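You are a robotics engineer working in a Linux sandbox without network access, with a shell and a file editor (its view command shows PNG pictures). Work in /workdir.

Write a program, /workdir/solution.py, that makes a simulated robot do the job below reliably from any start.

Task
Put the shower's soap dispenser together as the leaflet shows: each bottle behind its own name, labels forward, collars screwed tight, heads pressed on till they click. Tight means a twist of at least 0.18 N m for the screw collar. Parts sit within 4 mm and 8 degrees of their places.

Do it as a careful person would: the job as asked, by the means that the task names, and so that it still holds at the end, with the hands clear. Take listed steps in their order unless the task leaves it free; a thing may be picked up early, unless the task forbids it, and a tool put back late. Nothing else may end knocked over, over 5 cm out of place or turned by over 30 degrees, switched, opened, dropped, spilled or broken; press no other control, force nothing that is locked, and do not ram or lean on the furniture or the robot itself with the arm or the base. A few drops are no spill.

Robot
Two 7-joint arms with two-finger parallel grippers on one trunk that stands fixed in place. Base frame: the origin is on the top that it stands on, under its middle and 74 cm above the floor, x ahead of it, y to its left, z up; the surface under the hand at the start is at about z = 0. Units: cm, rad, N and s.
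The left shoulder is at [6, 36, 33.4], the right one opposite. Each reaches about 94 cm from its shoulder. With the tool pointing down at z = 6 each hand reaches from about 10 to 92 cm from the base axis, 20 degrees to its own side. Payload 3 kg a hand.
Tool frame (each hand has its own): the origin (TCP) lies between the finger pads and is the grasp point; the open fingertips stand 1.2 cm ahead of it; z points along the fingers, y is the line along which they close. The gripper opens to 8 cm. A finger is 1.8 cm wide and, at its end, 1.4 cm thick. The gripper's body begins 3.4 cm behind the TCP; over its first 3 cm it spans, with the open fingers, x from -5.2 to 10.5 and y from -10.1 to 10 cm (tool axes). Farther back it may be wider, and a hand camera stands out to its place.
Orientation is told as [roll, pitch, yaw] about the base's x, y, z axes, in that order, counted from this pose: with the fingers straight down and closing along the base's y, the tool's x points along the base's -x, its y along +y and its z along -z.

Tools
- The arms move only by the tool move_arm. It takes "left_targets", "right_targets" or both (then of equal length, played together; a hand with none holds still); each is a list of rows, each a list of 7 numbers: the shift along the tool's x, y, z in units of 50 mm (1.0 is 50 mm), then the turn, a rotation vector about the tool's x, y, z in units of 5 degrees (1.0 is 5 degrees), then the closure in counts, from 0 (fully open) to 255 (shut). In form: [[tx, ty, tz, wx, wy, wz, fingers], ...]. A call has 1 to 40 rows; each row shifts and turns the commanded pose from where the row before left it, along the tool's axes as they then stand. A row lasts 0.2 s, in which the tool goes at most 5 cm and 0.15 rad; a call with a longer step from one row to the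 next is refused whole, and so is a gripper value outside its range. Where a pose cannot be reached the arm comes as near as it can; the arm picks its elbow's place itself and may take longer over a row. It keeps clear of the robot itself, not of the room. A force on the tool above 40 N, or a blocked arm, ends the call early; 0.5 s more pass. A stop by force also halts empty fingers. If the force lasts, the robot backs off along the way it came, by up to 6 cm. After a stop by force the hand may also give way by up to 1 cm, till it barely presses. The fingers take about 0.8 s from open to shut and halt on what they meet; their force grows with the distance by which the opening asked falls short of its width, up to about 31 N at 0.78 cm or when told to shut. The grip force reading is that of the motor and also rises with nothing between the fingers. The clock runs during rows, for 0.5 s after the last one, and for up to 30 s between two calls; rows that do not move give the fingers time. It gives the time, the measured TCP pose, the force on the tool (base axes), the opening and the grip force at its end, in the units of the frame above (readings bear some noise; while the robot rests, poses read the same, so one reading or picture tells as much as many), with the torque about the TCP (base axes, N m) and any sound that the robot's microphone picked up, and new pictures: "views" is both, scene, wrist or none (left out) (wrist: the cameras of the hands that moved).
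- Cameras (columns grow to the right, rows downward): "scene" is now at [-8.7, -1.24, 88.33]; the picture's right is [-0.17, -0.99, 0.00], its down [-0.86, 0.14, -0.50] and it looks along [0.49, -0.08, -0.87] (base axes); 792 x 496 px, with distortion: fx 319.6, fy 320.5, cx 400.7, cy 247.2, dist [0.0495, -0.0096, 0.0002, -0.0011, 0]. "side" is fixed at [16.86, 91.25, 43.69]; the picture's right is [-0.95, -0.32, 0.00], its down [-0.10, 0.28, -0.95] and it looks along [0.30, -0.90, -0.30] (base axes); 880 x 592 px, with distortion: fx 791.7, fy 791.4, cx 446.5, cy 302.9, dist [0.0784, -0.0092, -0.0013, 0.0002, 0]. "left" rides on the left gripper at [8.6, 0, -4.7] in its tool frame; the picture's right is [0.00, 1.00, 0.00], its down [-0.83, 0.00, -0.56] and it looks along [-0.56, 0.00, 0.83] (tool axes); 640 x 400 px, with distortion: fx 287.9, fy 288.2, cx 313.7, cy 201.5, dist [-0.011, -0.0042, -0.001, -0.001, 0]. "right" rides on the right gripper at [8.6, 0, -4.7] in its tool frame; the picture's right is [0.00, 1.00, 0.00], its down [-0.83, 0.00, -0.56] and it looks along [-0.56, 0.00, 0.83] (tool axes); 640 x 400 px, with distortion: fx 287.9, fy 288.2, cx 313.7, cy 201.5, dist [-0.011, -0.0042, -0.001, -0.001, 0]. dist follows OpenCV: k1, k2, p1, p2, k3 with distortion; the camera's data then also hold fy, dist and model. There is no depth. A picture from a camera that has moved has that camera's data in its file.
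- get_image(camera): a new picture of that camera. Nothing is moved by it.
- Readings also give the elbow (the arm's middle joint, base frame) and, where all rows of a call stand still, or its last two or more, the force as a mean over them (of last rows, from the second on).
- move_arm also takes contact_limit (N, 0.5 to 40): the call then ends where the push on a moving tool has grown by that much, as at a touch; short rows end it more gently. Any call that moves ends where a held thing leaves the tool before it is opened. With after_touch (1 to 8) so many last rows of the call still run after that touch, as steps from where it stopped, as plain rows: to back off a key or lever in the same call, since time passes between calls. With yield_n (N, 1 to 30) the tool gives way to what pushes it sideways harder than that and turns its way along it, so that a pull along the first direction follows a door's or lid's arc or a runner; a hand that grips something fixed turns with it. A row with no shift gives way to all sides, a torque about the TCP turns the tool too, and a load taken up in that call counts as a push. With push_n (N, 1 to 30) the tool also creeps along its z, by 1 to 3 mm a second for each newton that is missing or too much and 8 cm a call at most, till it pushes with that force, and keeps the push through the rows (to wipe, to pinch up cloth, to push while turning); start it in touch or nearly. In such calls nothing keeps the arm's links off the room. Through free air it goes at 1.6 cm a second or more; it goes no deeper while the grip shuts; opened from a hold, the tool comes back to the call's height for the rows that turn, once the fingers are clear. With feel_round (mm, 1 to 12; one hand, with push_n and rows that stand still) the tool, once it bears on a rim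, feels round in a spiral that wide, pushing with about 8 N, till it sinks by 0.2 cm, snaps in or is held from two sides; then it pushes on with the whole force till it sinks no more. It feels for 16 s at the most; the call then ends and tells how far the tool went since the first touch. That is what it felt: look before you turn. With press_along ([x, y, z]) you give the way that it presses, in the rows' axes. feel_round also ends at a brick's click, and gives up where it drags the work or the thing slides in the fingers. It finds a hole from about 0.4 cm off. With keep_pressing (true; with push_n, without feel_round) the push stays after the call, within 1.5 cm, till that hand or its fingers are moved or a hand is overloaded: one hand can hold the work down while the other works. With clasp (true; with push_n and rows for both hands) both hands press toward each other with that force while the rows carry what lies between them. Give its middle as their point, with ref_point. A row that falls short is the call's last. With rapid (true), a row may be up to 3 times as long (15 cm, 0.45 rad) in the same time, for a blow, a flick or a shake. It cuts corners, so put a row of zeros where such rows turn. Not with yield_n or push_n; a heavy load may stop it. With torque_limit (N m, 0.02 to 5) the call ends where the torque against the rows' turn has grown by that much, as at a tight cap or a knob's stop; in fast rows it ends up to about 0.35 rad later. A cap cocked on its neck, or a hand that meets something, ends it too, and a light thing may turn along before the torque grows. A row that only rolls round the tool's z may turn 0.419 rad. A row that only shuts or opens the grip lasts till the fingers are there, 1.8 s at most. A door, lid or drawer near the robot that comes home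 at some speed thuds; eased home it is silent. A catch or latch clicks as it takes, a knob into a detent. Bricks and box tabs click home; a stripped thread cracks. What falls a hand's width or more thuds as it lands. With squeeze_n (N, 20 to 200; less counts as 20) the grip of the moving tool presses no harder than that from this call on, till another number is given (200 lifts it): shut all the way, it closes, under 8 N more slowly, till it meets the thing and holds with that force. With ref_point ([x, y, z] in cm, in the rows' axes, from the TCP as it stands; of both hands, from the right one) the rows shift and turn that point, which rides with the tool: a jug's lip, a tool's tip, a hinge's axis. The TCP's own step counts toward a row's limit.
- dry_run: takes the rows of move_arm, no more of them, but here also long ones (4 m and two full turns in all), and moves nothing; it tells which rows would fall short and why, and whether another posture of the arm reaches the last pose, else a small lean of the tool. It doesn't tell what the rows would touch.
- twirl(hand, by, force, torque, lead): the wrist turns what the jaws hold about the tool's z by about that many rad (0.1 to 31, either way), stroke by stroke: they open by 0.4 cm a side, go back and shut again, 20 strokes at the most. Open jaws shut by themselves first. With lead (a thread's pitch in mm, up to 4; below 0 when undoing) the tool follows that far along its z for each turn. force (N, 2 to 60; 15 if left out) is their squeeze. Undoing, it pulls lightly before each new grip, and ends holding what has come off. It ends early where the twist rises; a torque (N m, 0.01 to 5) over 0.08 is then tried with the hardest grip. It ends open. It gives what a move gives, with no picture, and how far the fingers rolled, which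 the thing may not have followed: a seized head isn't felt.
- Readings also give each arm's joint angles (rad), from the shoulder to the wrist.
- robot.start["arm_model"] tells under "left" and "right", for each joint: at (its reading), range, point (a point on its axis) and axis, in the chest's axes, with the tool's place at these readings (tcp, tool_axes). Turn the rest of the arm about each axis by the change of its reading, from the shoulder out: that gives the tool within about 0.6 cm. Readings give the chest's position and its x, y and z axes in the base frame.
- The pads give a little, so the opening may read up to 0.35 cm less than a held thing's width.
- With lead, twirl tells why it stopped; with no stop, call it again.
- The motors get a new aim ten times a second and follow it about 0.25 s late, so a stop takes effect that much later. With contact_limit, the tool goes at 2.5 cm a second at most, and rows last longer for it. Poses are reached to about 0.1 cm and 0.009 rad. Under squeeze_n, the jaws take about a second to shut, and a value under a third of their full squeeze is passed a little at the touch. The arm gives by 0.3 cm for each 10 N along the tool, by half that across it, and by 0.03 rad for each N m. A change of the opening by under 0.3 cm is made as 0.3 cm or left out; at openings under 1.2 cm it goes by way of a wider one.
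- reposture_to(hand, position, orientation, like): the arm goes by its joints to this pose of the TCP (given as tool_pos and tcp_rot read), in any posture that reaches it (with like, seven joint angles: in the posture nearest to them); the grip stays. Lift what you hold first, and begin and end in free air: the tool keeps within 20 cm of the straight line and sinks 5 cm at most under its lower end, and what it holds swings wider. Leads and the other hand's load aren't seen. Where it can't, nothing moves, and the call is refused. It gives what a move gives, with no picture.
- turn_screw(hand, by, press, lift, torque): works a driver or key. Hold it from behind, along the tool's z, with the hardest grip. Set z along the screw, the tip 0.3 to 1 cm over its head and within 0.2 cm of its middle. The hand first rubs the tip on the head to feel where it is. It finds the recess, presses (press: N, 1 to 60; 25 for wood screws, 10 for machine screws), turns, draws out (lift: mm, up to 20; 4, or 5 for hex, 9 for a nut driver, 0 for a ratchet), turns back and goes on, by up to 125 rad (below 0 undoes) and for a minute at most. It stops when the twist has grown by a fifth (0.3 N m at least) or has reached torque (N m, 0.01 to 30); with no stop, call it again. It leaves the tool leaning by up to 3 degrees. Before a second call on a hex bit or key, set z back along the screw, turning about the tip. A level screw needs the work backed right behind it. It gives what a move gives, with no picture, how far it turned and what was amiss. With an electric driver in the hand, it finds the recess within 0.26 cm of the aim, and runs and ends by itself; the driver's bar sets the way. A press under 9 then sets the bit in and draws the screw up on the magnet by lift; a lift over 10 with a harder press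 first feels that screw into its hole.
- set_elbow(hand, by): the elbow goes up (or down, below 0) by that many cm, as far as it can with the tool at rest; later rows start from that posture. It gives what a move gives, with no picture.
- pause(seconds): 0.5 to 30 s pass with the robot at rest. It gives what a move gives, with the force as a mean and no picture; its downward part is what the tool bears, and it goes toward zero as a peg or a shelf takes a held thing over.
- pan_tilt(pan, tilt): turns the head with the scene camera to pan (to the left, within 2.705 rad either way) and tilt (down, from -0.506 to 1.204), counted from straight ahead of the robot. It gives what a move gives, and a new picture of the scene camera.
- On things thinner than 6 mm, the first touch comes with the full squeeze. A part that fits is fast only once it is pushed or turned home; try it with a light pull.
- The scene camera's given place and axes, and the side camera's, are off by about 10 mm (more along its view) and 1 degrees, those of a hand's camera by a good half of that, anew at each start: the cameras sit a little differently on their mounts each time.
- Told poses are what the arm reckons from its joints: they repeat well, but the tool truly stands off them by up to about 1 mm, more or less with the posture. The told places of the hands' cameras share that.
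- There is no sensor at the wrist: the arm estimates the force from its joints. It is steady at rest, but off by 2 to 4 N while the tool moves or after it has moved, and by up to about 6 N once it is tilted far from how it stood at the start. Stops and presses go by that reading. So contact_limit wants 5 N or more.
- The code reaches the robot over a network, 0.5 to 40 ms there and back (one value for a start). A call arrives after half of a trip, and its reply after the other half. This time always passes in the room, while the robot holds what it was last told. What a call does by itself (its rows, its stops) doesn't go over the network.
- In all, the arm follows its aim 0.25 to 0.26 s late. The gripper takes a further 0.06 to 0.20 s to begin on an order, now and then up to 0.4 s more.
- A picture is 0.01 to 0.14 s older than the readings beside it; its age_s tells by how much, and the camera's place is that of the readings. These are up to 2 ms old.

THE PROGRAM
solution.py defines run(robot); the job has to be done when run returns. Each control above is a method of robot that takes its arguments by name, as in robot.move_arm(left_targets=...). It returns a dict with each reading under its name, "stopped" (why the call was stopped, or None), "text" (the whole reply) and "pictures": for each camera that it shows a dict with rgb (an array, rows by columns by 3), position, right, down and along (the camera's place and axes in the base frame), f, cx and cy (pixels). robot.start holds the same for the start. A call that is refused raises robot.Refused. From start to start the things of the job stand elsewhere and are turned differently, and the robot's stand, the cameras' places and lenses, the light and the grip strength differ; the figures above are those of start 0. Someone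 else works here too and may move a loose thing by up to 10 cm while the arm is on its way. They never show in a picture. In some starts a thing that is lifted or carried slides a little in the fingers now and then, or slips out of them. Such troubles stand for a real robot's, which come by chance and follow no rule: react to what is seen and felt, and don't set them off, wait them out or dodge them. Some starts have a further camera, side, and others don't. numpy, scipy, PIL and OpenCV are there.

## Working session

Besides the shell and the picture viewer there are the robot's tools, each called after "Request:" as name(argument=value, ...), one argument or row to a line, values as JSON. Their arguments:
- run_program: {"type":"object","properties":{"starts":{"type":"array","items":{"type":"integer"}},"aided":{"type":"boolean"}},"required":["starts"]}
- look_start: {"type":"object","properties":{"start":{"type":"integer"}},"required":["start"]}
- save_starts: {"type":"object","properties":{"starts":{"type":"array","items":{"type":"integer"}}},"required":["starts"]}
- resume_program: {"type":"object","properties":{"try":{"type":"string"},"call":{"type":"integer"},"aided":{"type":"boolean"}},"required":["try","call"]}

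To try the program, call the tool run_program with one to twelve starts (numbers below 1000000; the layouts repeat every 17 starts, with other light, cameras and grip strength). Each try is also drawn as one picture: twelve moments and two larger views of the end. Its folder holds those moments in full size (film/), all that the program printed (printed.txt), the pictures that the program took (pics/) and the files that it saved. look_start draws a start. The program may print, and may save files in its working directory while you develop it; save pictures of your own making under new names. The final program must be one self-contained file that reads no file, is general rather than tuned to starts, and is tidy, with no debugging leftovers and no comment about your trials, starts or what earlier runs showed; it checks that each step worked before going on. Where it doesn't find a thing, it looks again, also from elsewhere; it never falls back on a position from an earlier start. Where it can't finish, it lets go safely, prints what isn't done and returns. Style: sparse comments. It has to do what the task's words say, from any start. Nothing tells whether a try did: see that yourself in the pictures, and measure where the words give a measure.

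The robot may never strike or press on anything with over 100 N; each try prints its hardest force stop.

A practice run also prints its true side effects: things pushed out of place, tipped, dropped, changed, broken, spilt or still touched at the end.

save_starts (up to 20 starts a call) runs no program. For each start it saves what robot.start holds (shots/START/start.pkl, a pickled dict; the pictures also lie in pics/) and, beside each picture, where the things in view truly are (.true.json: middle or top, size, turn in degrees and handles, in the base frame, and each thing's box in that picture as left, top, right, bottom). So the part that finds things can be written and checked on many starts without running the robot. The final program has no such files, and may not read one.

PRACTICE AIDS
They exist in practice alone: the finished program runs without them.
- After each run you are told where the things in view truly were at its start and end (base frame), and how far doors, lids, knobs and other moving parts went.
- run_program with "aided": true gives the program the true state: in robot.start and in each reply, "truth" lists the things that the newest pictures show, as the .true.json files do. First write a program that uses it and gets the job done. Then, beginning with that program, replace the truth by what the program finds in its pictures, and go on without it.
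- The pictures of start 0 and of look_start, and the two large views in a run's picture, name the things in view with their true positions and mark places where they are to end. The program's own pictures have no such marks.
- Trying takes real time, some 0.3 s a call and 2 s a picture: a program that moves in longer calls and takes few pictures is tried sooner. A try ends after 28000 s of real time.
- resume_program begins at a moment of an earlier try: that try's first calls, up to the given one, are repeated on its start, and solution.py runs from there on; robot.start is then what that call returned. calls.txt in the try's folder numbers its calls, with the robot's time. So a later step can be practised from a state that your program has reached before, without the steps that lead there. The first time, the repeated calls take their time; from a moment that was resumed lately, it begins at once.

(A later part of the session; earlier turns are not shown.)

```bash
cd /workdir && cat dev/c_vision.py dev/d_scene.py
```

```text
# ---------------------------------------------------------------- seeing

Edges = namedtuple("Edges", "points normals tints")
Found = namedtuple("Found", "pose score seen")
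TURNS = {"tray": 180, "stand": 180, "bottle": 90, "collar": 1, "pump": 1}


def sample(image, pixels):
    flat = pixels.reshape(-1, pixels.shape[-2], 2).astype(np.float32)
    values = cv2.remap(image, flat[..., 0], flat[..., 1], cv2.INTER_LINEAR, borderMode=cv2.BORDER_REPLICATE)
    return values.reshape(pixels.shape[:-1] + image.shape[2:])


def slopes(image, blur):
    """The gradient, levelled off so that a clear edge has a length of nearly one."""
    smooth = cv2.GaussianBlur(image, (0, 0), blur)
    slope = np.dstack([cv2.Sobel(smooth, cv2.CV_32F, 1, 0), cv2.Sobel(smooth, cv2.CV_32F, 0, 1)]) * (0.3 * blur + 0.15)
    return slope / np.sqrt(slope[..., :1] ** 2 + slope[..., 1:] ** 2 + np.float32(0.03))


class View:
    def __init__(self, picture, arm=None):
        self.arm, self.lens, self.tinted = arm, picture, {}
        self.told = shifted(np.eye(4), picture["position"])
        self.told[:3, :3] = Rotation.from_matrix(np.array([picture[k] for k in ("right", "down", "along")]).T).as_matrix()
        self.rgb = cv2.GaussianBlur(picture["rgb"].astype(np.float32), (0, 0), 0.6)
        self.tool = self.told @ inv(MOUNT)
        self.fingers = [(block, self.tool) for block in fingers(arm.width)] if arm else []
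        self.free = np.ones(self.rgb.shape[:2], np.float32)
        for block, T in self.fingers:
            cv2.fillConvexPoly(self.free, cv2.convexHull(self.project(carry(T, block.corners)).astype(np.int32)), 0.0)

    @property
    def camera(self):
        return self.told @ self.arm.fix if self.arm else self.told

    def image(self, tint):
        if tint not in self.tinted:
            logs = np.log(self.rgb + 20)
            self.tinted[tint] = np.dstack([logs, logs.min(2), logs.max(2)]) @ np.float32(tint)
        return self.tinted[tint]

    def project(self, points, camera=None):
        seen = carry(inv(self.camera if camera is None else camera), points)
        x, y = np.moveaxis(np.clip(seen[..., :2] / np.maximum(seen[..., 2:], 0.05), -2, 2), -1, 0)
        k1, k2, p1, p2, k3 = self.lens.get("dist", np.zeros(5))
        r = np.minimum(x * x + y * y, 2.5)
        gain = 1 + r * (k1 + r * (k2 + r * k3))
        u = self.lens["f"] * (x * gain + 2 * p1 * x * y + p2 * (r + 2 * x * x)) + self.lens["cx"]
        v = self.lens.get("fy", self.lens["f"]) * (y * gain + 2 * p2 * x * y + p1 * (r + 2 * y * y)) + self.lens["cy"]
        return np.stack([u, v], -1)

    def inside(self, pixels):
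        return ((pixels > 4) & (pixels < np.array(self.rgb.shape[1::-1]) - 5)).all(-1)

    def shows(self, points, solids):
        shown = self.inside(self.project(points))
        if shown.any():
            outside = clearance(points[shown, None], 0.0, solids) > -0.15
            shown[shown] = outside & ~hidden(points[shown], self.camera[:3, 3], solids + self.fingers)
        return shown

    def patch(self, face, xs, zs, solids):
        """The logs of red, green and blue on a face that looks along its -y, if the view shows it."""
        points = carry(face, np.array([(x, 0.0, z) for x in xs for z in zs]))
        shown = self.shows(points, solids)
        if shown.mean() > 0.4 and unit(self.camera[:3, 3] - points.mean(0)) @ -face[:3, 1] > 0.14:
            return np.log(sample(self.rgb, self.project(points[shown])) + 20).mean(0)


def outline(thing, pose, camera, spacing):
    """Points along the thing's edges, in its own frame, and the way out of it in the picture."""
    eye, parts = carry(inv(pose), camera[:3, 3]), [(np.zeros((0, 3)), np.zeros((0, 2)), np.zeros((0, 5)))]
    for block in thing.shape:
        corners = block.corners
        if block.lying:  # all but a band of it mirrors the table
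            corners = corners[unit(corners[:, :2]) @ unit(unit(eye[:2]) + unit(pose[2, :2]) + 1e-6) > 0.7]
        seen = carry(inv(camera) @ pose, corners)
        way = eye - block.pose[:3, 3]
        facing = block.solid or (unit(way) @ block.pose[:3, 2] > 0.15 and np.linalg.norm(way) < block.within)
        if block.tint is None or seen[:, 2].min() < 1 or not facing or block.lying == (not on_side(pose)):
            continue
        flat = seen[:, :2] / seen[:, 2:]
        ring = cv2.convexHull(flat.astype(np.float32), returnPoints=False)[:, 0]
        sides = flat[np.roll(ring, -1)] - flat[ring]
        marks = np.r_[0, np.linalg.norm(sides, axis=1).cumsum()]
        place = np.interp(np.arange(0, 0.999 * marks[-1], max(spacing, marks[-1] / 1500)), marks, np.arange(len(marks)))
        side, part = place.astype(int), place[:, None] % 1
        a, b = ring[side], np.roll(ring, -1)[side]
        near, far = (1 - part) / seen[a, 2:], part / seen[b, 2:]
        points = (near * corners[a] + far * corners[b]) / (near + far)
        normals = unit(sides[side, ::-1] * [1, -1])
        if block.lying:
            points[:, :2] = block.radius * unit(points[:, :2])
        others = [(other, np.eye(4)) for other in thing.shape if other.solid and other is not block]
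        keep = ~hidden(points, eye, others, 0.03)
        if block.solid:
            alike = [solid for solid in others if solid[0].tint == block.tint]
            keep &= ~hidden(points, 2 * points - eye, alike, -0.05)
            for other, T in alike:
                keep &= other.distance(T, points) > 0.02
        parts.append((points[keep], normals[keep], np.tile(block.tint, (keep.sum(), 1))))
    return Edges(*map(np.vstack, zip(*parts)))


def edges_in(view, thing, pose, solids):
    edges = outline(thing, pose, view.camera, 0.011)
    shown = view.shows(carry(pose, edges.points), solids)
    return Edges(*(column[shown] for column in edges))


def by_tint(edges):
    return [(tint, (edges.tints == tint).all(1)) for tint in set(map(tuple, edges.tints.tolist()))]


def measure(view, edges, pixels):
    """How far out from each pixel the edge truly lies, and how clear it is."""
    steps = np.arange(-4.5, 4.6, 0.5)
    probes = pixels[:, None] + steps[:, None] * edges.normals[:, None]
    levels = np.zeros(probes.shape[:2])
    for tint, some in by_tint(edges):
        levels[some] = sample(view.image(tint), probes[some])
    colours = sample(view.rgb, probes)
    clear = np.clip((levels[:, :-4] - levels[:, 4:]) / 0.09 - 0.15, 0, 1)
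    steep = np.linalg.norm(colours[:, :-4] - colours[:, 4:], axis=2)
    peaks = (steep[:, 1:-1] >= steep[:, :-2]) & (steep[:, 1:-1] > steep[:, 2:])
    merit = peaks * (clear * np.sqrt(steep) * np.exp(-steps[2:-2] ** 2 / 10))[:, 1:-1]
    each, best = np.arange(len(pixels)), merit.argmax(1) + 1
    before, at, after = (steep[each, best + k] for k in (-1, 0, 1))
    shift = np.clip(0.25 * (after - before) / np.maximum(2 * at - before - after, 1e-6), -0.25, 0.25)
    return steps[best + 2] + shift, clear[each, best] * (merit.max(1) > 0)


class Match:
    """A thing's edges in one view, and how they move with each way in which its pose is free."""

    def __init__(self, view, thing, pose, solids, pivots, freedoms):
        self.view, self.edges = view, edges_in(view, thing, pose, solids)
        points = carry(pose, self.edges.points)
        self.pixels = view.project(points)
        pivots = np.broadcast_to(pivots, (len(freedoms), 4, 4))
        nudged = [view.project(carry(T @ twist(way / 100) @ inv(T), points)) for T, way in zip(pivots, freedoms)]
        self.moves = 100 * (np.stack(nudged, -1) - self.pixels[..., None])
        self.across = np.einsum("nd,ndk->nk", self.edges.normals, self.moves)

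    def scores(self, trials, blur, every):
        total = np.zeros(len(trials))
        for tint, some in by_tint(self.edges):
            some = np.flatnonzero(some)[::every]
            pixels = self.pixels[some] + np.einsum("ndk,tk->tnd", self.moves[some], trials, optimize=True)
            total -= np.einsum("tnd,nd->t", sample(slopes(self.view.image(tint), blur), pixels), self.edges.normals[some])
        return total * every


def fit(thing, views, solids, guess, doubt, pivot=None):
    """The pose near the guess at which the thing's edges meet those in the views.

    doubt tells how far off the guess may be, along (cm) and about (degrees) the pivot's axes."""
    pivot = thing.pivot(guess) if pivot is None else pivot
    freedoms = np.diag(np.r_[doubt[:3], np.radians(doubt[3:])])[np.flatnonzero(doubt)]
    amount, reach, rounds = np.zeros(len(freedoms)), np.inf, 0
    while True:
        pose = pivot @ twist(amount @ freedoms) @ inv(pivot) @ guess
        matches = [Match(view, thing, pose, solids, pivot @ twist(amount @ freedoms), freedoms) for view in views]
        matches = [match for match in matches if len(match.pixels) > 5]
        if not matches:
            return Found(guess, 0.0, 0)
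        across = np.vstack([match.across for match in matches])
        _, spread, axes = np.linalg.svd(across / np.sqrt(len(across)), full_matrices=False)
        spans = np.minimum(1.2 * spread, reach)
        if spans.max() > 1.6:
            step = next(s for s in 1.1 ** np.arange(80) if np.prod(2 * np.round(spans / s) + 1) < 2500)
            grid = [np.arange(-n, n + 1) * step for n in np.round(spans / step)]
            trials = np.array(list(product(*grid))) / np.maximum(spread, 1e-6) @ axes
            every = len(across) // 130 + 1
            scores = sum(match.scores(trials, np.clip(0.55 * step, 0.8, 9), every) for match in matches) / len(across)
            amount = amount + trials[(scores - 0.04 * ((amount + trials) ** 2).sum(1)).argmax()]
            reach = min(1.3 * step, 0.6 * spans.max())
            continue
        offsets, clear = map(np.concatenate, zip(*(measure(m.view, m.edges, m.pixels) for m in matches)))
        if rounds == 4:
            return Found(pose, (clear * np.exp(-(offsets / 1.6) ** 4)).mean(), len(offsets))
        change = np.zeros(len(amount))
        for scale in (1.5, 0.8, 0.6):
            weights = clear / (1 + ((offsets - across @ change) / scale) ** 2) * 2 / max(len(offsets), 15)
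            normal = across.T @ (weights[:, None] * across) + np.eye(len(amount))
            change = np.linalg.solve(normal, across.T @ (weights * offsets) - amount)
        amount, reach, rounds = amount + change, 0.0, rounds + 1


def scan(thing, views, region, lie):
    """Poses on the table, lying so, at which the views show something like the thing's upper edges."""
    radius = np.linalg.norm(carry(lie, thing.skin)[:, :2], axis=1).max()
    cell = float(np.clip(radius / 22, 0.22, 1.0))
    edges = outline(thing, lie, frame(z=70.0, roll=180), max(radius / 400, 0.005))
    points, normals = carry(lie, edges.points), np.c_[edges.normals * [1, -1], np.zeros(len(edges.normals))]
    pad = int(radius / cell) + 3
    xs, ys = (np.arange(low - pad * cell, high + pad * cell, cell) for low, high in (region[:2], region[2:]))
    ground, shape = np.stack(np.meshgrid(xs, ys, 0.0), -1)[:, :, 0], (len(ys) - 2 * pad, len(xs) - 2 * pad)
    keys, layers = [(tuple(tint), round(z / cell) * cell) for tint, z in zip(edges.tints.tolist(), points[:, 2])], {}
    for tint, z in set(keys):
        total, count = 0.0, 0.0
        for view in views:
            pixels, grain = view.project(ground + z * UP), cell * view.lens["f"] / view.camera[2, 3]
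            flat = sample(cv2.GaussianBlur(view.image(tint), (0, 0), 0.4 * grain), pixels)
            shown = view.inside(pixels) * sample(view.free, pixels)
            total, count = total + np.moveaxis(slopes(flat, 1.0), 2, 0) * shown, count + shown
        layers[tint, z] = np.ascontiguousarray(total / np.maximum(count, 1), np.float32)
    turns = TURNS.get(thing.kind, 360) if abs(lie[2, 2]) > 0.999 else 360
    best, best_yaw = np.zeros(shape, np.float32), np.zeros(shape)
    for yaw in np.arange(0, turns, np.degrees(2.2 * cell / radius)):
        total, cells = np.zeros(shape, np.float32), np.round(carry(frame(yaw=yaw), points) / cell).astype(int) + pad
        for key, (i, j, _), (nx, ny, _) in zip(keys, cells, np.float32(carry(frame(yaw=yaw), normals))):
            layer = layers[key][:, j:j + shape[0], i:i + shape[1]]
            total -= nx * layer[0] + ny * layer[1]
        best_yaw[total > best], best = yaw, np.maximum(best, total)
    peaks = np.argwhere((best == maximum_filter(best, int(2.0 / cell) | 1)) & (best > 0.12 * len(keys)))
    return [(best[j, i] / len(keys), frame(xs[i + pad], ys[j + pad], 0.0, best_yaw[j, i]) @ lie) for j, i in peaks]


def find_wall(views):
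    """How far ahead the pale wall stands, at the least: just behind the table's far edge."""
    poses, found = np.array([frame(x, yaw=yaw) for x in np.arange(62, 110, 0.5) for yaw in range(-3, 4)]), []
    for view in views:
        lines = [view.project(carry_all(poses, [(x, y, 0.0) for y in range(-56, 57, 2)])) for x in (-5, -2.5, -0.7, 0.7, 2.5, 5)]
        levels = np.array([sample(view.image(PALE), line) for line in lines])
        steps = np.maximum(levels[3:].min(0) - levels[:3].max(0), 0) * view.inside(lines[3])
        scores = np.tanh(steps / 0.25).mean(1)
        found.append((scores.max(), poses[scores.argmax(), 0, 3]))
    return np.median([x for score, x in found if score > 0.5 * max(found)[0]]) + 1.0


def calibrate(rig, thing, views):
    """Find how each hand's camera truly sits on its mount, from many views of one thing."""
    doubts = np.r_[np.tile(np.repeat([2.0, 0.04], 3), 2), np.tile(np.repeat([0.06, 0.002], 3), len(views)), 2.0, 2.0, 0.05]
    freedoms, solids, parts = np.vstack([-np.eye(6), np.eye(6)[[0, 1, 5]]]), rig.solids(thing), []
    for index, view in enumerate(views):
        found = fit(thing, [view], solids, thing.pose, (2, 2, 0, 0, 0, 4))
        found = fit(thing, [view], solids, found.pose, (0.5, 0.5, 1, 2, 2, 2))
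        if found.score > 0.55 and found.seen > 20:
            match = Match(view, thing, found.pose, solids, 6 * [view.camera] + 3 * [thing.pose], freedoms)
            offsets, clear = measure(view, match.edges, match.pixels)
            misses = match.pixels - view.project(carry(thing.pose, match.edges.points))
            rates, mount, own = np.zeros((len(clear), len(doubts))), 6 * rig.arms.index(view.arm), 12 + 6 * index
            rates[:, np.r_[mount:mount + 6, own:own + 6, -3:0]] = match.across[:, np.r_[:6, :9]]
            parts.append((rates, offsets + (misses * match.edges.normals).sum(1), clear * min(1, 30 / len(clear))))
    if parts:
        (rates, misses, weights), x = map(np.concatenate, zip(*parts)), np.zeros(len(doubts))
        for scale in (30, 3, 1, 0.7, 0.7):
            trust = weights / (1 + ((misses - rates @ x) / scale) ** 2)
            x = np.linalg.solve(rates.T @ (trust[:, None] * rates) + np.diag(doubts ** -2), rates.T @ (trust * misses))
        for arm, change in zip(rig.arms, x[:12].reshape(2, 6)):
            arm.fix = arm.fix @ twist(change)
        thing.set(thing.pose @ twist(x[-3:] @ freedoms[6:]))


# ---------------------------------------------------------------- keeping track of the things
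< truncated lines 260-284 >
...  self.rig, self.faced, self.decoys, self.doubts = rig, set(), [], []
        self.caddy, self.leaflet, self.stand, self.tray = map(Thing, ("caddy", "leaflet", "stand", "tray"))
        self.bottles = {colour: Thing("bottle", colour) for colour in COLOURS}
        self.pumps, self.collars, self.heads = ([Thing(kind) for _ in WELLS] for kind in ("pump", "collar", "head"))
        rig.things = [self.caddy, self.leaflet, self.stand, *self.bottles.values(), self.tray,
                      *self.pumps, *self.collars, *self.heads]

    def lost(self):
        return [thing for thing in self.rig.things if thing.place is None]

    def peer(self, poses, arm=None, extra=0.0):
        """A view from one of these poses, by the hand that holds something or else by the one that is out."""
        arms = [arm for arm in self.rig.arms if arm.load] or ([arm] if arm else self.rig.arms)
        for arm in sorted(arms, key=lambda arm: np.linalg.norm(arm.pose[:3, 3] - poses[:, :3, 3].mean(0))):
            if arm.visit(poses, extra):
                if not arm.load and arm.closure:
                    arm.grip(8.0)
                return [arm.look()]
        return []

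    def overlook(self, spot, distance=48.0):
        return self.peer(vantages(np.r_[spot, 0.0], distance, ROUND, (34, 20)))

    def front_view(self, face, width, before=()):
        """A view of a face that looks along its -y, from where it shows best but for the views had before."""
        points, solids = carry(face, np.outer(np.linspace(-0.5, 0.5, 9), (width, 0, 0))), self.rig.solids()
        yaws = yaw_of(face) + 90 + np.arange(-60, 61, 15)
        poses = np.vstack([vantages(face[:3, 3], distance, yaws, (0, 12, 22, -12)) for distance in (30, 38, 46)])
        eyes = (poses @ MOUNT)[:, :3, 3]
        extra = np.linalg.norm(eyes - face[:3, 3], axis=1) ** 2 / (20 * (eyes - face[:3, 3]) @ -face[:3, 1])
        extra += [8 * hidden(points, eye, solids).mean() for eye in eyes]
        for view in before:
            extra += 20 * (np.linalg.norm(eyes - view.camera[:3, 3], axis=1) < 8)
        return self.peer(poses, extra=extra)

    def vacant(self, thing, poses):
        """Which of these poses nothing else takes up. A bottle is unmistakable, and may have pushed small things aside."""
        core = thing.skin + 0.5 * (thing.skin.mean(0) - thing.skin)
        points = carry_all(np.array(poses), np.vstack([core, thing.shape[0].pose[:3, 3]]))
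        but = [other for other in self.rig.things if other.base is thing or thing.colour and other.kind in LIFT]
        return clearance(points, 0.0, self.rig.solids(thing, *but)) > -0.2

    def borne(self, thing, pose):
        """Whether the thing would stay at that pose: flat on the table, or in touch with something."""
        flat = abs(np.sin(np.radians(2 * tilt_of(pose)))) < 0.45 and abs(thing.floor(pose)) < 0.6
        return flat or clearance(carry(pose, thing.skin)[None], 0.0, self.rig.solids(thing))[0] < 0.8

    def right_colour(self, thing, pose, views):
        if not thing.colour:
            return True
        faces = [pose @ frame(z=10.4, roll=-90)] + [pose @ frame(z=1.6, yaw=yaw) @ frame(y=-2.5) for yaw in (0, 90, 180, 270)]
        patches = [view.patch(face, (-1.8, 1.8), (-1.0, 0.0, 1.0), self.rig.solids(thing)) for face in faces for view in views]
        patches = [patch for patch in patches if patch is not None]
        return bool(patches) and list(COLOURS)[(HUES @ np.median(patches, 0)).argmax()] == thing.colour

    def place(self, thing, views, guess, play):
        swing = SWING[thing.kind] or 10 * (tilt_of(guess) > 12)
        return fit(thing, views, self.rig.solids(thing), guess, (play, play, 0, 0, 0, swing * min(play, 1)))

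    def candidates(self, thing, views, region, count, fallen=False, grace=0.0):
        """The places in the region that look most like the thing, the best first."""
        lies = thing.lies() if fallen else [np.eye(4)]
        lies += [raised(lie, CADDY_TOP) for lie in lies if fallen and abs(np.sin(np.radians(2 * tilt_of(lie)))) < 0.2]
        guesses = thing.haunts * fallen
        for lie in lies:
            poses = [pose for _, pose in sorted(scan(thing, views, region, lie), key=lambda peak: -peak[0])[:150]]
            poses = [pose for pose in poses if all(apart(pose, decoy)[0] > 2.5 for decoy in self.decoys)]
            guesses += [pose for pose, free in zip(poses, self.vacant(thing, poses)) if free][:count] if poses else []
        fits = [self.place(thing, views, pose, 3.0 if thing is self.leaflet else 1.0) for pose in guesses]
        for found in sorted(fits, key=merit, reverse=True)[:5 * fallen]:
            free = fit(thing, views, self.rig.solids(thing), found.pose, (0.7, 0.7, 1.5, 12, 12, 8))
            fits.append(free._replace(score=free.score - 0.06))
        fits = [found for found in fits if found.score + grace > sure(thing, found.pose) and found.seen > 15]
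        return sorted((found for found in fits if self.borne(thing, found.pose)), key=merit, reverse=True)

    def search(self, views, things, region=TABLE, fallen=False, grace=0.0):
        """Give a pose to each of these lost things that the views show. What scores within the grace is noted as a doubt."""
        for name in dict.fromkeys(thing.name for thing in things if fallen or thing.kind != "pump"):
            like = [thing for thing in things if thing.name == name]
            for found in self.candidates(like[0], views, region, 3 if fallen else 4 + 2 * len(like), fallen, grace):
                if like and self.vacant(like[0], [found.pose])[0] and self.right_colour(like[0], found.pose, views):
                    self.faced.discard(like[0])
                    if found.score > sure(like[0], found.pose):
                        like.pop(0).set(found.pose)
                    else:
                        self.doubts.append((like[0], found))

    def survey(self):
        rig, views = self.rig, []
        for arm in rig.arms:
            arm.surface()
        for spot in SPOTS:
            views += self.peer(vantages(np.r_[spot, 0.0], 48.0, [0], [34]), rig.arms[spot[1] < 0]) or self.overlook(spot)
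        for spot in MORE_SPOTS:
            fits = [found for view in views for found in self.candidates(self.caddy, [view], TABLE, 2) if found.seen > 100]
            if fits:
                self.caddy.set(max(fits, key=lambda found: found.score * found.seen ** 0.5).pose)
                break
            views += self.overlook(spot)
        else:
            raise Stuck("the caddy is nowhere to be seen")
        calibrate(rig, self.caddy, views)
        self.search(views, [self.leaflet])
        close = self.circle(30.0 if self.leaflet.pose is not None else 40.0, (120, 0, -120), 15, rig.arms[::-1])
        calibrate(rig, self.caddy, views + close)
        self.leaflet.set(None)
        self.search(views, [self.leaflet])
        views += close
        self.search(views, self.lost())
        for pump, hole in zip(self.pumps, HOLES):
            pump.base, pump.place = self.stand, hole
        self.recover(views)
        views += self.circle(15.0, (60, -60), 30, rig.arms)
        calibrate(rig, self.caddy, views)
        self.order = self.read_names(views)
        return views

    def circle(self, distance, sides, step, arms):
        """Views of the caddy from about these sides, by each hand."""
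        middle, front, steps = self.caddy.pose[:3, 3] + CADDY_TOP * UP, yaw_of(self.caddy.pose) + 90, np.arange(-3, 4)
        return [view for arm, side in product(arms, sides) for view in
                self.peer(vantages(middle, distance, front + side + step * steps, (0, 15)), arm, np.repeat(steps ** 2 / 4, 2))]

    def examine(self, thing, pose):
        """Look from several sides at where a thing seems to lie. It is lost unless these views show it."""
        middle, distance, views = thing.pivot(pose), 17 + np.ptp(thing.corners, axis=0).max(), []
        for yaws in np.reshape(ROUND, (3, 4)):
            for farther, leans in ((0, (0, 15, 30)), (9, (0, 15, 30)), (14, (-15, 0, 15, 45, 56))):
                fresh = self.peer(vantages(middle[:3, 3], distance + farther, yaws, leans))
                views += fresh
                if fresh:
                    break
        thing.set(None)
        thing.haunts = thing.haunts[:2] + [pose]
        if views:
            self.search(views, [thing], around(middle, 8), fallen=True, grace=0.12)
            self.review(views[-1], middle[:3, 3], thing)
        if thing.pose is None:
            thing.haunts.pop()
            self.decoys.append(pose)
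        elif thing.kind == "collar" and on_side(thing.pose) and thing.pose[:2, 2] @ pose[:2, 2] < 0:
            thing.set(thing.pose @ frame(z=1.9, roll=180))  # on its side it looks alike either way round

    def recover(self, views=()):
        """Look for what is lost: first where it was last seen, then all over the table."""
        views, last_seen = list(views), self.rig.last_seen
        for thing in self.lost():
            if thing in last_seen and thing.floor(last_seen[thing]) < 2:
                self.examine(thing, last_seen[thing])
        self.decoys = []
        spots = [(last_seen[thing][:2, 3] + aside, 38.0) for thing in self.lost() if thing in last_seen
                 for aside in ((0, 0), (-7, 12), (-7, -12), (12, 0))]
        for spot, distance in spots + [(spot, 42.0) for spot in MORE_SPOTS + SPOTS]:
            if not self.lost():
                break
            fresh = self.overlook(spot, distance) or self.overlook(spot, distance + 12)
            views += fresh
            for some in (fresh, views[-4:]) if fresh else ():
                self.search(some, [thing for thing in self.lost() if thing not in last_seen])
            for thing in [thing for thing in self.lost() if thing in last_seen and fresh]:
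                self.search(views[-2:], [thing], around(fresh[0].camera, 36), fallen=True)
                if thing.pose is not None:
                    self.examine(thing, thing.pose)
        for thing, found in sorted(self.doubts, key=lambda doubt: -merit(doubt[1])):
            if thing.pose is None:
                thing.set(found.pose)
        self.decoys, self.doubts = [], []
        if self.lost() == [self.leaflet]:
            self.rig.things.remove(self.leaflet)
        if self.lost():
            raise Stuck(f"the {self.lost()[0].name} is nowhere to be seen")

    def read_names(self, views):
        """The colours of the caddy's name plates, from its left to its right."""
        front, tried = self.caddy.pose @ frame(y=-6.5, z=1.8), []
        for _ in range(6):
            totals = dict.fromkeys(permutations(range(3)), 0.0)
            for view in views + tried:
                plates = [view.patch(front @ frame(x), np.linspace(-2.8, 2.8, 15), (-0.6, -0.2, 0.2, 0.6), self.rig.solids())
                          for x, _ in WELLS]
                for order in totals if all(plate is not None for plate in plates) else ():
                    totals[order] += sum(HUES[hue] @ plate for hue, plate in zip(order, plates))
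            second, best = sorted(totals, key=totals.get)[-2:]
            if totals[best] > totals[second] + 0.1:
                return [list(COLOURS)[hue] for hue in best]
            tried += self.front_view(front, 21.0, tried)
        raise Stuck("the names on the caddy cannot be read")

    def label_scores(self, bottle, views):
        """For each face, how clearly it bears a label's outline; nan if it is not seen."""
        scores, label, solids = np.full(4, np.nan), Thing("label", bottle.colour), self.rig.solids()
        for side, view in product(range(4), views):
            turned = bottle.pose @ frame(yaw=90 * side)
            if unit(carry(inv(turned @ label.shape[0].pose), view.camera[:3, 3]))[2] > 0.25:
                found = fit(label, [view], solids, turned, (0.15, 0.15, 0, 0, 0, 1.5))
                scores[side] = np.fmax(scores[side], found.score) if found.seen > 13 else scores[side]
        return scores

    def face(self, bottle, views=()):
        """Turn a standing bottle's frame so that its front is the face with the label; False if that is not seen."""
        if bottle in self.faced or bottle.fallen:
            return bottle in self.faced
        scores = self.label_scores(bottle, views)
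        for steep, side in product((False, True), (0, 2, 1, 3)):
            if not scores[side] < 0.4 and not (scores > 0.6).any():
                turned = bottle.pose @ frame(yaw=90 * side)
                yaws = yaw_of(turned) + 90 + np.array([0, 20, -20, 40, -40])
                fresh = (self.overlook(carry(turned, np.array([0, -14.0, 0]))[:2], 36.0) if steep
                         else self.peer(vantages(bottle.pose[:3, 3] + 5 * UP, 28.0, yaws, (0, 12))))
                for view in fresh:
                    self.confirm(bottle, view)
                scores = np.fmax(scores, self.label_scores(bottle, fresh))
        if (scores > 0.6).any() or (scores < 0.4).sum() == 3:
            bottle.set(bottle.pose @ frame(yaw=90 * np.nan_to_num(scores, nan=0.5).argmax()), bottle.base)
            self.faced.add(bottle)
        return bottle in self.faced

    def share_shown(self, thing, view):
        edges = outline(thing, thing.pose, view.camera, 0.02)
        shown = view.shows(carry(thing.pose, edges.points), self.rig.solids(thing))
        return shown.mean() if len(shown) else 0.0

    def follow(self, thing, view):
        """Bring a loose thing's pose up to date. False if it has been moved, or is lost."""
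        was, found = thing.pose, self.place(thing, [view], thing.pose, 0.6)
        if found.score < 0.75 and thing.kind != "pump" and not thing.fallen:
            rivals = [rival for rival in self.candidates(thing, [view], around(was, 13), 3)
                      if rival.score > max(found.score + 0.1, 0.7) and rival.seen > found.seen / 2
                      and self.right_colour(thing, rival.pose, [view])]
            if rivals and np.linalg.norm(rivals[0].pose[:3, 3] - was[:3, 3]) > 0.7:
                self.faced.discard(thing)
                thing.set(rivals[0].pose)
                return False
        if found.score < sure(thing, was) - 0.15:
            self.rig.lose(thing)
            return False
        thing.set(found.pose, thing.base)
        return True

    def confirm(self, thing, view, share=0.25):
        if self.share_shown(thing, view) > share and not self.follow(thing, view):
            raise Slipped(f"the {thing.name} is not where it was")

    def review(self, view, spot, *but):
        """Check the loose things near a spot; True if they all are where they were."""
        near = [thing for thing in self.rig.loose(self.leaflet, *but)
                if np.linalg.norm(carry(thing.pose, thing.skin)[:, :2] - spot[:2], axis=1).min() < 22]
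        return all([self.follow(thing, view) for thing in near if self.share_shown(thing, view) > 0.6])
```

```bash
cd /workdir && cat dev/dbg.py | head -120; cat ev.sh sum.sh; tail -n 60 runs/046_start94/log.txt | cut -c1-200
```

```text
"""Development wrapper: logs steps, views and (in aided runs) errors against the truth to log.txt / log.pkl."""
import pickle,time,traceback,numpy as np,lib,builtins,copy
def wrap(g,drops=(),column=False,seed=0,resume=None):
    inner=g['run'];out=[];looks=[];S={}
    def log(*a):
        rig=S.get('rig');S['f'].write(f"[{rig.reading['time_s'] if rig else 0:6.1f} c{S['n']}] "+' '.join(str(x) for x in a)+'\n');S['f'].flush()
    def truth_err(thing,pose):
        T=S['rig'].reading.get('truth') or S.get('truth')
        if not T or pose is None: return ''
        c=[t for t in lib.true_things(g,T) if t.name==thing.name]
        if not c: return ''
        t=min(c,key=lambda t:np.linalg.norm((t.pose-pose)[:3,3]));tn=g['TURNS'].get(t.kind,360)
        if t.kind=='bottle' and thing in S['scene'].faced: tn=360
        d=(pose-t.pose)[:3,3];y=(g['yaw_of'](pose)-g['yaw_of'](t.pose)+tn/2)%tn-tn/2
        return f"err {d[0]:.2f} {d[1]:.2f} {d[2]:.2f} yaw {y:.1f} tilt {t.tilt}/{np.degrees(np.arccos(np.clip(pose[2,2],-1,1))):.1f}"
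    def patch(cls,name,show=None):
        f=getattr(cls,name)
        def w(self,*a,**k):
            if show: log('>',name,show(self,*a,**k))
            return f(self,*a,**k)
        setattr(cls,name,w)
    Rig,Arm,Scene,Job=g['Rig'],g['Arm'],g['Scene'],g['Job']
    call=Rig.call
    def call2(self,control,**a):
        S['rig']=self;S['n']+=1
        try: r=call(self,control,**a)
        except Exception as e: log('REFUSED',control,str(e)[:200],{k:np.round(x,2).tolist() for k,x in a.items() if k in('position','orientation','like')},'from',self.reading.get(a.get('hand','')+'_joint angles'));raise
        if r.get('truth'): S['truth']=r['truth']
        if control=='twirl' or 'feel_round' in a or 'short' in r['text']:
            log('  TEXT',control,' / '.join(l for l in r['text'].split('\n') if not l.startswith(('left_','right_','chest','head pan','time_s','truth')))[:520],[r.get(h+'_joint angles') for h in('left','right') if a.get('hand')==h or h+'_targets' in a])
        if r.get('stopped') or r.get('heard') or control=='twirl' or 'feel_round' in a:
            h=a.get('hand') or ('left' if 'left_targets' in a else 'right')
            log('  ',control,h,'stopped:',str(r.get('stopped')).replace('stopped in','').replace('the force on the tool changed by as much as was asked','TOUCH').split(';')[0][:90],'heard:',r.get('heard'),r.get(h+'_tool_pos'),r.get(h+'_contact_force'),r.get(h+'_width'))
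        return r
    Rig.call=call2
    look=Arm.look
    def look2(self):
        v=look(self);v.n=len(looks);r=self.rig.reading
        looks.append(dict(hand=self.name,pic=v.lens,reply={k:x for k,x in r.items() if k not in('pictures','text')},fix=self.fix,call=S['n'],fits=[],
            things=[(t.kind,t.colour,t.pose,type(t.base).__name__) for t in self.rig.things]))
        return v
    Arm.look=look2
    fit=g['fit']
    def fit2(thing,views,solids,guess,doubt,pivot=None):
        r=fit(thing,views,solids,guess,doubt,pivot)
        who=traceback.extract_stack(limit=5);who=[w.name for w in who]
        if thing.kind!='label' and len(views)==1 and 'candidates' not in who and 'calibrate' not in who:
            looks[views[0].n]['fits'].append((thing.kind,thing.colour,guess,doubt,pivot,r.pose,r.score))
            d=g['apart'](guess,r.pose)
            if thing.kind=='label': return r
            if 'turned' in who and doubt[4]==6 and r.score<.6: return r
            if 'review' not in who or r.score<.6: log(f"    v{views[0].n} {[w for w in who[:-1] if w not in('place','<listcomp>')][-1]} {thing.name} s{r.score:.2f} n{r.seen} moved {d[0]:.2f}/{d[1]:.1f}",truth_err(thing,r.pose))
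        return r
    g['fit']=fit2
    init=Scene.__init__
    def init2(self,rig): init(self,rig);S['scene']=self;S['rig']=rig;log('WALL',rig.wall)
    Scene.__init__=init2
    patch(Job,'take',lambda s,t,p:f"{t.name} {p.arm.name} cost {p.cost:.1f} at {t.pose[:3,3].round(1)} lean {np.degrees(np.arccos(min(1,-(t.pose@p.grasp)[2,2]))):.0f} tilt {g['tilt_of'](t.pose):.0f} rel {np.degrees(np.arctan2(p.grasp[2,0],-p.grasp[2,2])):.0f} w {p.width} direct {p.direct}")
    arrive=Arm.arrive
    def arrive2(self,goal,reply):
        ok=arrive(self,goal,reply)
        if not ok and not reply['stopped']: log('  OFF',self.name,np.round(g['apart'](goal,self.pose),2),goal[:3,3].round(1),self.joints)
        return ok
    Arm.arrive=arrive2
    patch(Job,'put',lambda s,a,seats,*b:len(seats));patch(Scene,'examine',lambda s,t,p:f"{t.name} {p[:3,3].round(1)} tilt {g['tilt_of'](p):.0f}");patch(Job,'screw',lambda s,*a:'')
    patch(Job,'release',lambda s,a,goal,*b:f"tcp z {a.pose[2,3]:.2f} over seat {a.load.pose[2,3]-goal[2,3]:.2f} tilt {g['tilt_of'](goal):.0f} floor {a.load.floor(goal):.1f}")
    patch(Scene,'search',lambda s,v,t,*a,**k:f"{len(v)} views {[x.name for x in t]}"+(str([(u['name'],u['centre'],u['yaw'],u['tilt']) for u in S.get('truth',[]) if any(x.kind in u['name'] and (x.colour or '') in u['name'] for x in t)]) if len(t)<3 else ''))
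    patch(Job,'shove',lambda s,t:f"{t.name} {t.pose[:3,3].round(1)}")
    patch(Arm,'unwind',lambda s,n:f"{s.name} {s.pose[:3,3].round(1)} {s.joints}");patch(Arm,'sidestep',lambda s,n:f"{s.name} {s.pose[:3,3].round(1)} {n}")
    patch(Rig,'lose',lambda s,t:f"{t.name} {t.pose[:3,3].round(1)}")
    lower=Arm.lower
    def lower2(self,depth,step=.5):
        z=self.pose[2,3];ok=lower(self,depth,step)
        if self.load and step<.3: log(f"  lowered {self.load.name} z {self.load.pose[2,3]:.2f} short {self.pose[2,3]-z+depth:.2f} F {self.read('contact_force')}")
        return ok
    Arm.lower=lower2
    push=Arm.push
    def push2(self,d):
        r=push(self,d);log(f"  push z {self.load.pose[2,3]:.2f} F {self.read('contact_force')}");return r
    Arm.push=push2
    search=Scene.search
    def search2(self,v,t,*a,**k):
        if not t: return
        search(self,v,t,*a,**k)
        for x in t:
            if k.get('fallen') and x.pose is not None: log('  FOUND',x.name,'centre',x.pivot(x.pose)[:3,3].round(1),'tilt',round(g['tilt_of'](x.pose)))
    Scene.search=search2
    face=Scene.face
    def face2(self,b,*a):
        was=b in self.faced;n=len(looks);r=face(self,b,*a)
        if not was: log('  FACE',b.name,r,'looks',len(looks)-n,truth_err(b,b.pose))
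        return r
    Scene.face=face2
    if drops:
        put=Job.put;done=set()
        def put2(self,arm,seats,base=None,under=()):
            t=arm.load
            if base is self.caddy and t.kind in drops and t.kind not in done:
                done.add(t.kind);rng=np.random.default_rng(int(1000*abs(self.rig.robot.start['left_tool_pos'][0]))+len(done)+seed);goal=base.pose@seats[0][0]
                f=rng.choice([0,0,0,0,rng.uniform(0,.5)]);T=arm.pose;h=max(0,(rng.uniform(4,15) if f==0 else 15 if t.kind in('bottle','tray') else 20)-t.floor(t.pose))
                if t.kind=='pump' and f==0: f=rng.uniform(.05,.35)
                arm.line(arm.aloft(T,T[2,3]+h));arm.line(g['shifted'](arm.pose,f*(goal-t.pose)[:3,3]*[1,1,0])@g['frame'](pitch=rng.uniform(-1,1)*(12 if t.kind in('bottle','pump','tray') else 35)))
                log('DROP',t.name,t.pose[:3,3].round(1),'f',round(f,2))
                arm.send([[0]*6+[int(255*(1-(arm.load_width+.6)/8))]]);arm.send([[0]*6+[255]]);arm.check_load()
            return put(self,arm,seats,base,under)
        Job.put=put2
    if column:
        def one(self):
            sc=self.scene;views=sc.survey();k=int(abs(self.rig.robot.start['left_tool_pos'][1])*100+seed)%3;W=g['WELLS']
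            self.persist(lambda:[sc.face(b,views) for b in sc.bottles.values()]);under=None
            self.fit_on([sc.tray],0.0,g['SLOT_Y'],g['TRAY_Z'])
            for kind,z in (('bottle','BOTTLE_Z'),('pump','PUMP_Z'),('collar','COLLAR_START'),('head','HEAD_END')):
                for j in range(3):
                    if kind=='bottle': k=(k+1)%3;t=sc.bottles[sc.order[k]]
                    else: t=getattr(sc,kind+'s')[(j+k)%3]
                    try:
                        t=self.fit_on([t],*W[k],g[z],*([pump] if kind=='head' else [under] if under else []));log('STAGE DONE',kind,j);break
                    except g['Stuck'] as e:
                        log('PRINT STAGE FAILED',kind,e)
                        if any(a.load for a in self.rig.arms): raise
#!/bin/bash
# ev.sh run [width] [lines]: events
grep -E "PRINT|FOUND|DROP|> take|> (drag|shove)|> release|OFF|REFUSED|passed its limit|DONE|Error" /workdir/runs/$1/log.txt | grep -v "put down, to be" | cut -c1-${2:-130} | head -${3:-60}
#!/bin/bash
# sum.sh NNN : unusual lines of each log
for d in /workdir/runs/$1_*; do echo "== $(basename $d) $(tail -1 $d/log.txt) feel:$(grep -c 'first touch' $d/log.txt) released:$(grep -c '> release' $d/log.txt)"; grep -E "PRINT|REFUSED|OFF|> lose|Error|force on the tool (was|rose|exce)" $d/log.txt | cut -c1-${2:-150} | head -${3:-8}; done
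[1084.2 c529]   push z 16.88 F [-1.7, -4.5, 9.1]
[1085.1 c530]   push z 16.80 F [-2.0, -4.4, 13.0]
[1086.0 c531]    move_arm right stopped: None heard: snap [55.14, 6.18, 18.23] [0.1, -1.1, 12.5] 2.11
[1086.0 c531]   push z 16.45 F [0.1, -1.1, 12.5]
[1086.9 c532]   push z 16.45 F [1.0, -0.7, 6.0]
[1086.9 c532] > release tcp z 18.23 over seat 0.00 tilt 0 floor 16.4
[1090.0 c535]     v128 <genexpr> head s0.38 n74 moved 0.58/0.1 err -0.44 0.32 -0.07 yaw -0.8 tilt 0/0.0
[1090.0 c535]     v128 <genexpr> head s0.30 n80 moved 0.39/0.0 err -0.37 -0.10 5.70 yaw -0.5 tilt 0/0.3
[1090.0 c535]     v128 inspect head s0.50 n68 moved 0.03/10.8 err -0.06 -0.07 -0.05 yaw -11.6 tilt 0/0.0
[1090.0 c535]     v128 inspect head s0.31 n71 moved 0.36/3.4 err -0.30 0.08 -0.22 yaw -4.2 tilt 0/0.6
[1096.7 c540] > take head right cost 15.6 at [27.4 11.2  1.1] lean 18 tilt 90 rel 72 w 5.2 direct False
[1106.9 c545]     v129 follow head s0.98 n80 moved 0.18/0.6 err 1.58 -0.49 1.88 yaw 10.1 tilt 92/90.0
[1111.0 c549]     v130 follow head s0.90 n117 moved 0.13/1.0 err 1.53 -0.61 1.88 yaw 9.0 tilt 92/90.0
[1117.6 c555]     v131 turned head s0.81 n127 moved 0.11/0.0 err 1.60 -0.62 1.95 yaw 11.0 tilt 92/90.0
[1117.6 c555]     v131 turned head s0.66 n129 moved 0.31/1.6 err 1.70 -0.59 1.28 yaw 75.5 tilt 92/67.2
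[1117.6 c555]     v131 turned head s0.78 n120 moved 0.12/1.9 err 1.67 -0.62 1.58 yaw 60.5 tilt 92/77.8
[1117.6 c555]     v131 turned head s0.84 n130 moved 0.16/0.5 err 1.63 -0.58 1.98 yaw 8.6 tilt 92/90.5
[1117.6 c555]     v131 turned head s0.63 n135 moved 0.07/0.9 err 1.60 -0.75 2.20 yaw -33.6 tilt 92/101.2
[1117.6 c555] > put 360
[1126.7 c557]     v132 turned head s0.78 n129 moved 0.09/0.3 err 0.05 0.25 0.42 yaw 0.2 tilt 17/15.0
[1128.8 c559]     v133 turned head s0.81 n130 moved 0.10/0.2 err 0.07 0.27 0.37 yaw 0.9 tilt 17/15.1
[1133.3 c561]   lowered head z 0.94 short 0.01 F [0.2, 0.8, -1.7]
[1133.3 c561] > release tcp z 2.30 over seat 0.00 tilt 15 floor 0.7
[1136.2 c564]     v134 <genexpr> head s0.02 n83 moved 0.01/0.0 err -0.75 -0.92 0.94 yaw 2.7 tilt 0/15.0
[1136.2 c564]     v134 <genexpr> head s0.17 n127 moved 0.72/0.1 err -0.36 -0.28 7.03 yaw 2.9 tilt 0/14.9
[1136.2 c564] > lose head [26.8  1.   0.9]
[1136.2 c564] PRINT the head has been put down, to be taken anew
[1136.2 c564] > examine head [26.8  1.   0.9] tilt 15
[1148.7 c573] > search 3 views ['head'][('pump head', [28.8, 1.1, 1.1], 57.0, 0), ('pump head', [47.3, 5.3, 17.4], -5.0, 5), ('pump head', [55.3, 4.6, 17.5], 6.0, 0)]
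[1148.7 c573]   FOUND head centre [27.5  1.9  0. ] tilt 0
[1148.7 c573] > take head right cost 3.2 at [27.5  1.9  0. ] lean 15 tilt 0 rel 15 w 2.15 direct True
[1159.1 c576]     v138 follow head s0.95 n53 moved 0.05/0.1 err -0.10 0.01 0.00 yaw 0.0 tilt 0/0.0
[1163.4 c580]     v139 follow head s0.97 n97 moved 0.01/0.1 err -0.09 0.02 0.00 yaw 0.1 tilt 0/0.0
[1168.1 c584] > put 1
[1173.7 c587]     v140 turned head s0.97 n85 moved 0.04/0.8 err -0.05 0.07 0.06 yaw -0.3 tilt 0/0.3
[1173.7 c587]     v140 follow caddy s0.84 n216 moved 0.02/0.0 err -0.06 -0.04 0.00 yaw 0.2 tilt 0/0.0
[1173.7 c587]     v140 see_part collar s0.69 n41 moved 0.10/0.0 err -0.04 0.06 -0.05 yaw 0.2 tilt 0/0.0
[1173.7 c587]     v140 see_part pump s0.89 n25 moved 0.03/0.0 err -0.04 0.03 -0.00 yaw 0.2 tilt 0/0.0
[1175.6 c589]     v141 turned head s0.97 n85 moved 0.02/0.8 err -0.05 0.09 0.06 yaw 0.1 tilt 0/0.3
[1175.6 c589]     v141 follow caddy s0.83 n214 moved 0.01/0.0 err -0.06 -0.03 0.00 yaw 0.2 tilt 0/0.0
[1175.6 c589]     v141 see_part collar s0.68 n42 moved 0.01/0.0 err -0.05 0.08 -0.05 yaw 0.2 tilt 0/0.0
[1175.6 c589]     v141 see_part pump s0.88 n25 moved 0.03/0.0 err -0.06 0.02 -0.00 yaw 0.2 tilt 0/0.0
[1178.2 c591]     v142 turned head s0.96 n85 moved 0.03/0.8 err -0.03 0.03 -0.01 yaw 0.0 tilt 0/0.3
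[1178.2 c591]     v142 follow caddy s0.85 n157 moved 0.15/0.4 err -0.03 0.12 0.00 yaw -0.2 tilt 0/0.0
[1178.2 c591]     v142 see_part collar s0.69 n70 moved 0.11/0.0 err -0.04 0.07 -0.05 yaw -0.2 tilt 0/0.0
[1178.2 c591]     v142 see_part pump s0.96 n26 moved 0.03/0.0 err -0.07 -0.01 -0.00 yaw -0.2 tilt 0/0.0
[1181.3 c593]   lowered head z 17.06 short 0.13 F [0.6, -0.4, 2.3]
[1182.2 c594]   push z 17.01 F [0.0, -1.4, 6.9]
[1183.1 c595]   push z 16.94 F [-0.9, -2.3, 10.0]
[1184.0 c596]   push z 16.89 F [-0.8, -2.7, 12.6]
[1184.9 c597]   push z 16.82 F [-2.0, -3.0, 15.9]
[1185.8 c598]    move_arm right stopped: None heard: snap [63.07, 5.51, 18.24] [0.3, -0.5, 13.9] 2.09
[1185.8 c598]   push z 16.49 F [0.3, -0.5, 13.9]
[1186.7 c599]   push z 16.48 F [1.4, 0.5, 8.2]
[1186.7 c599] > release tcp z 18.23 over seat 0.03 tilt 0 floor 16.4
[1189.8 c602]     v143 <genexpr> head s0.87 n81 moved 0.07/0.1 err -0.05 0.02 0.23 yaw -1.1 tilt 3/0.0
[1189.8 c602]     v143 <genexpr> head s0.15 n127 moved 0.38/0.1 err -0.42 -0.15 5.73 yaw -1.1 tilt 3/0.2
[1189.8 c602]     v143 inspect head s0.85 n81 moved 0.04/0.6 err -0.07 0.01 0.25 yaw -0.6 tilt 3/0.0
[1189.8 c602]     v143 inspect head s0.89 n81 moved 0.09/0.5 err -0.05 0.04 0.21 yaw -0.8 tilt 3/0.3
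[1195.9 c605] cpu 125
```

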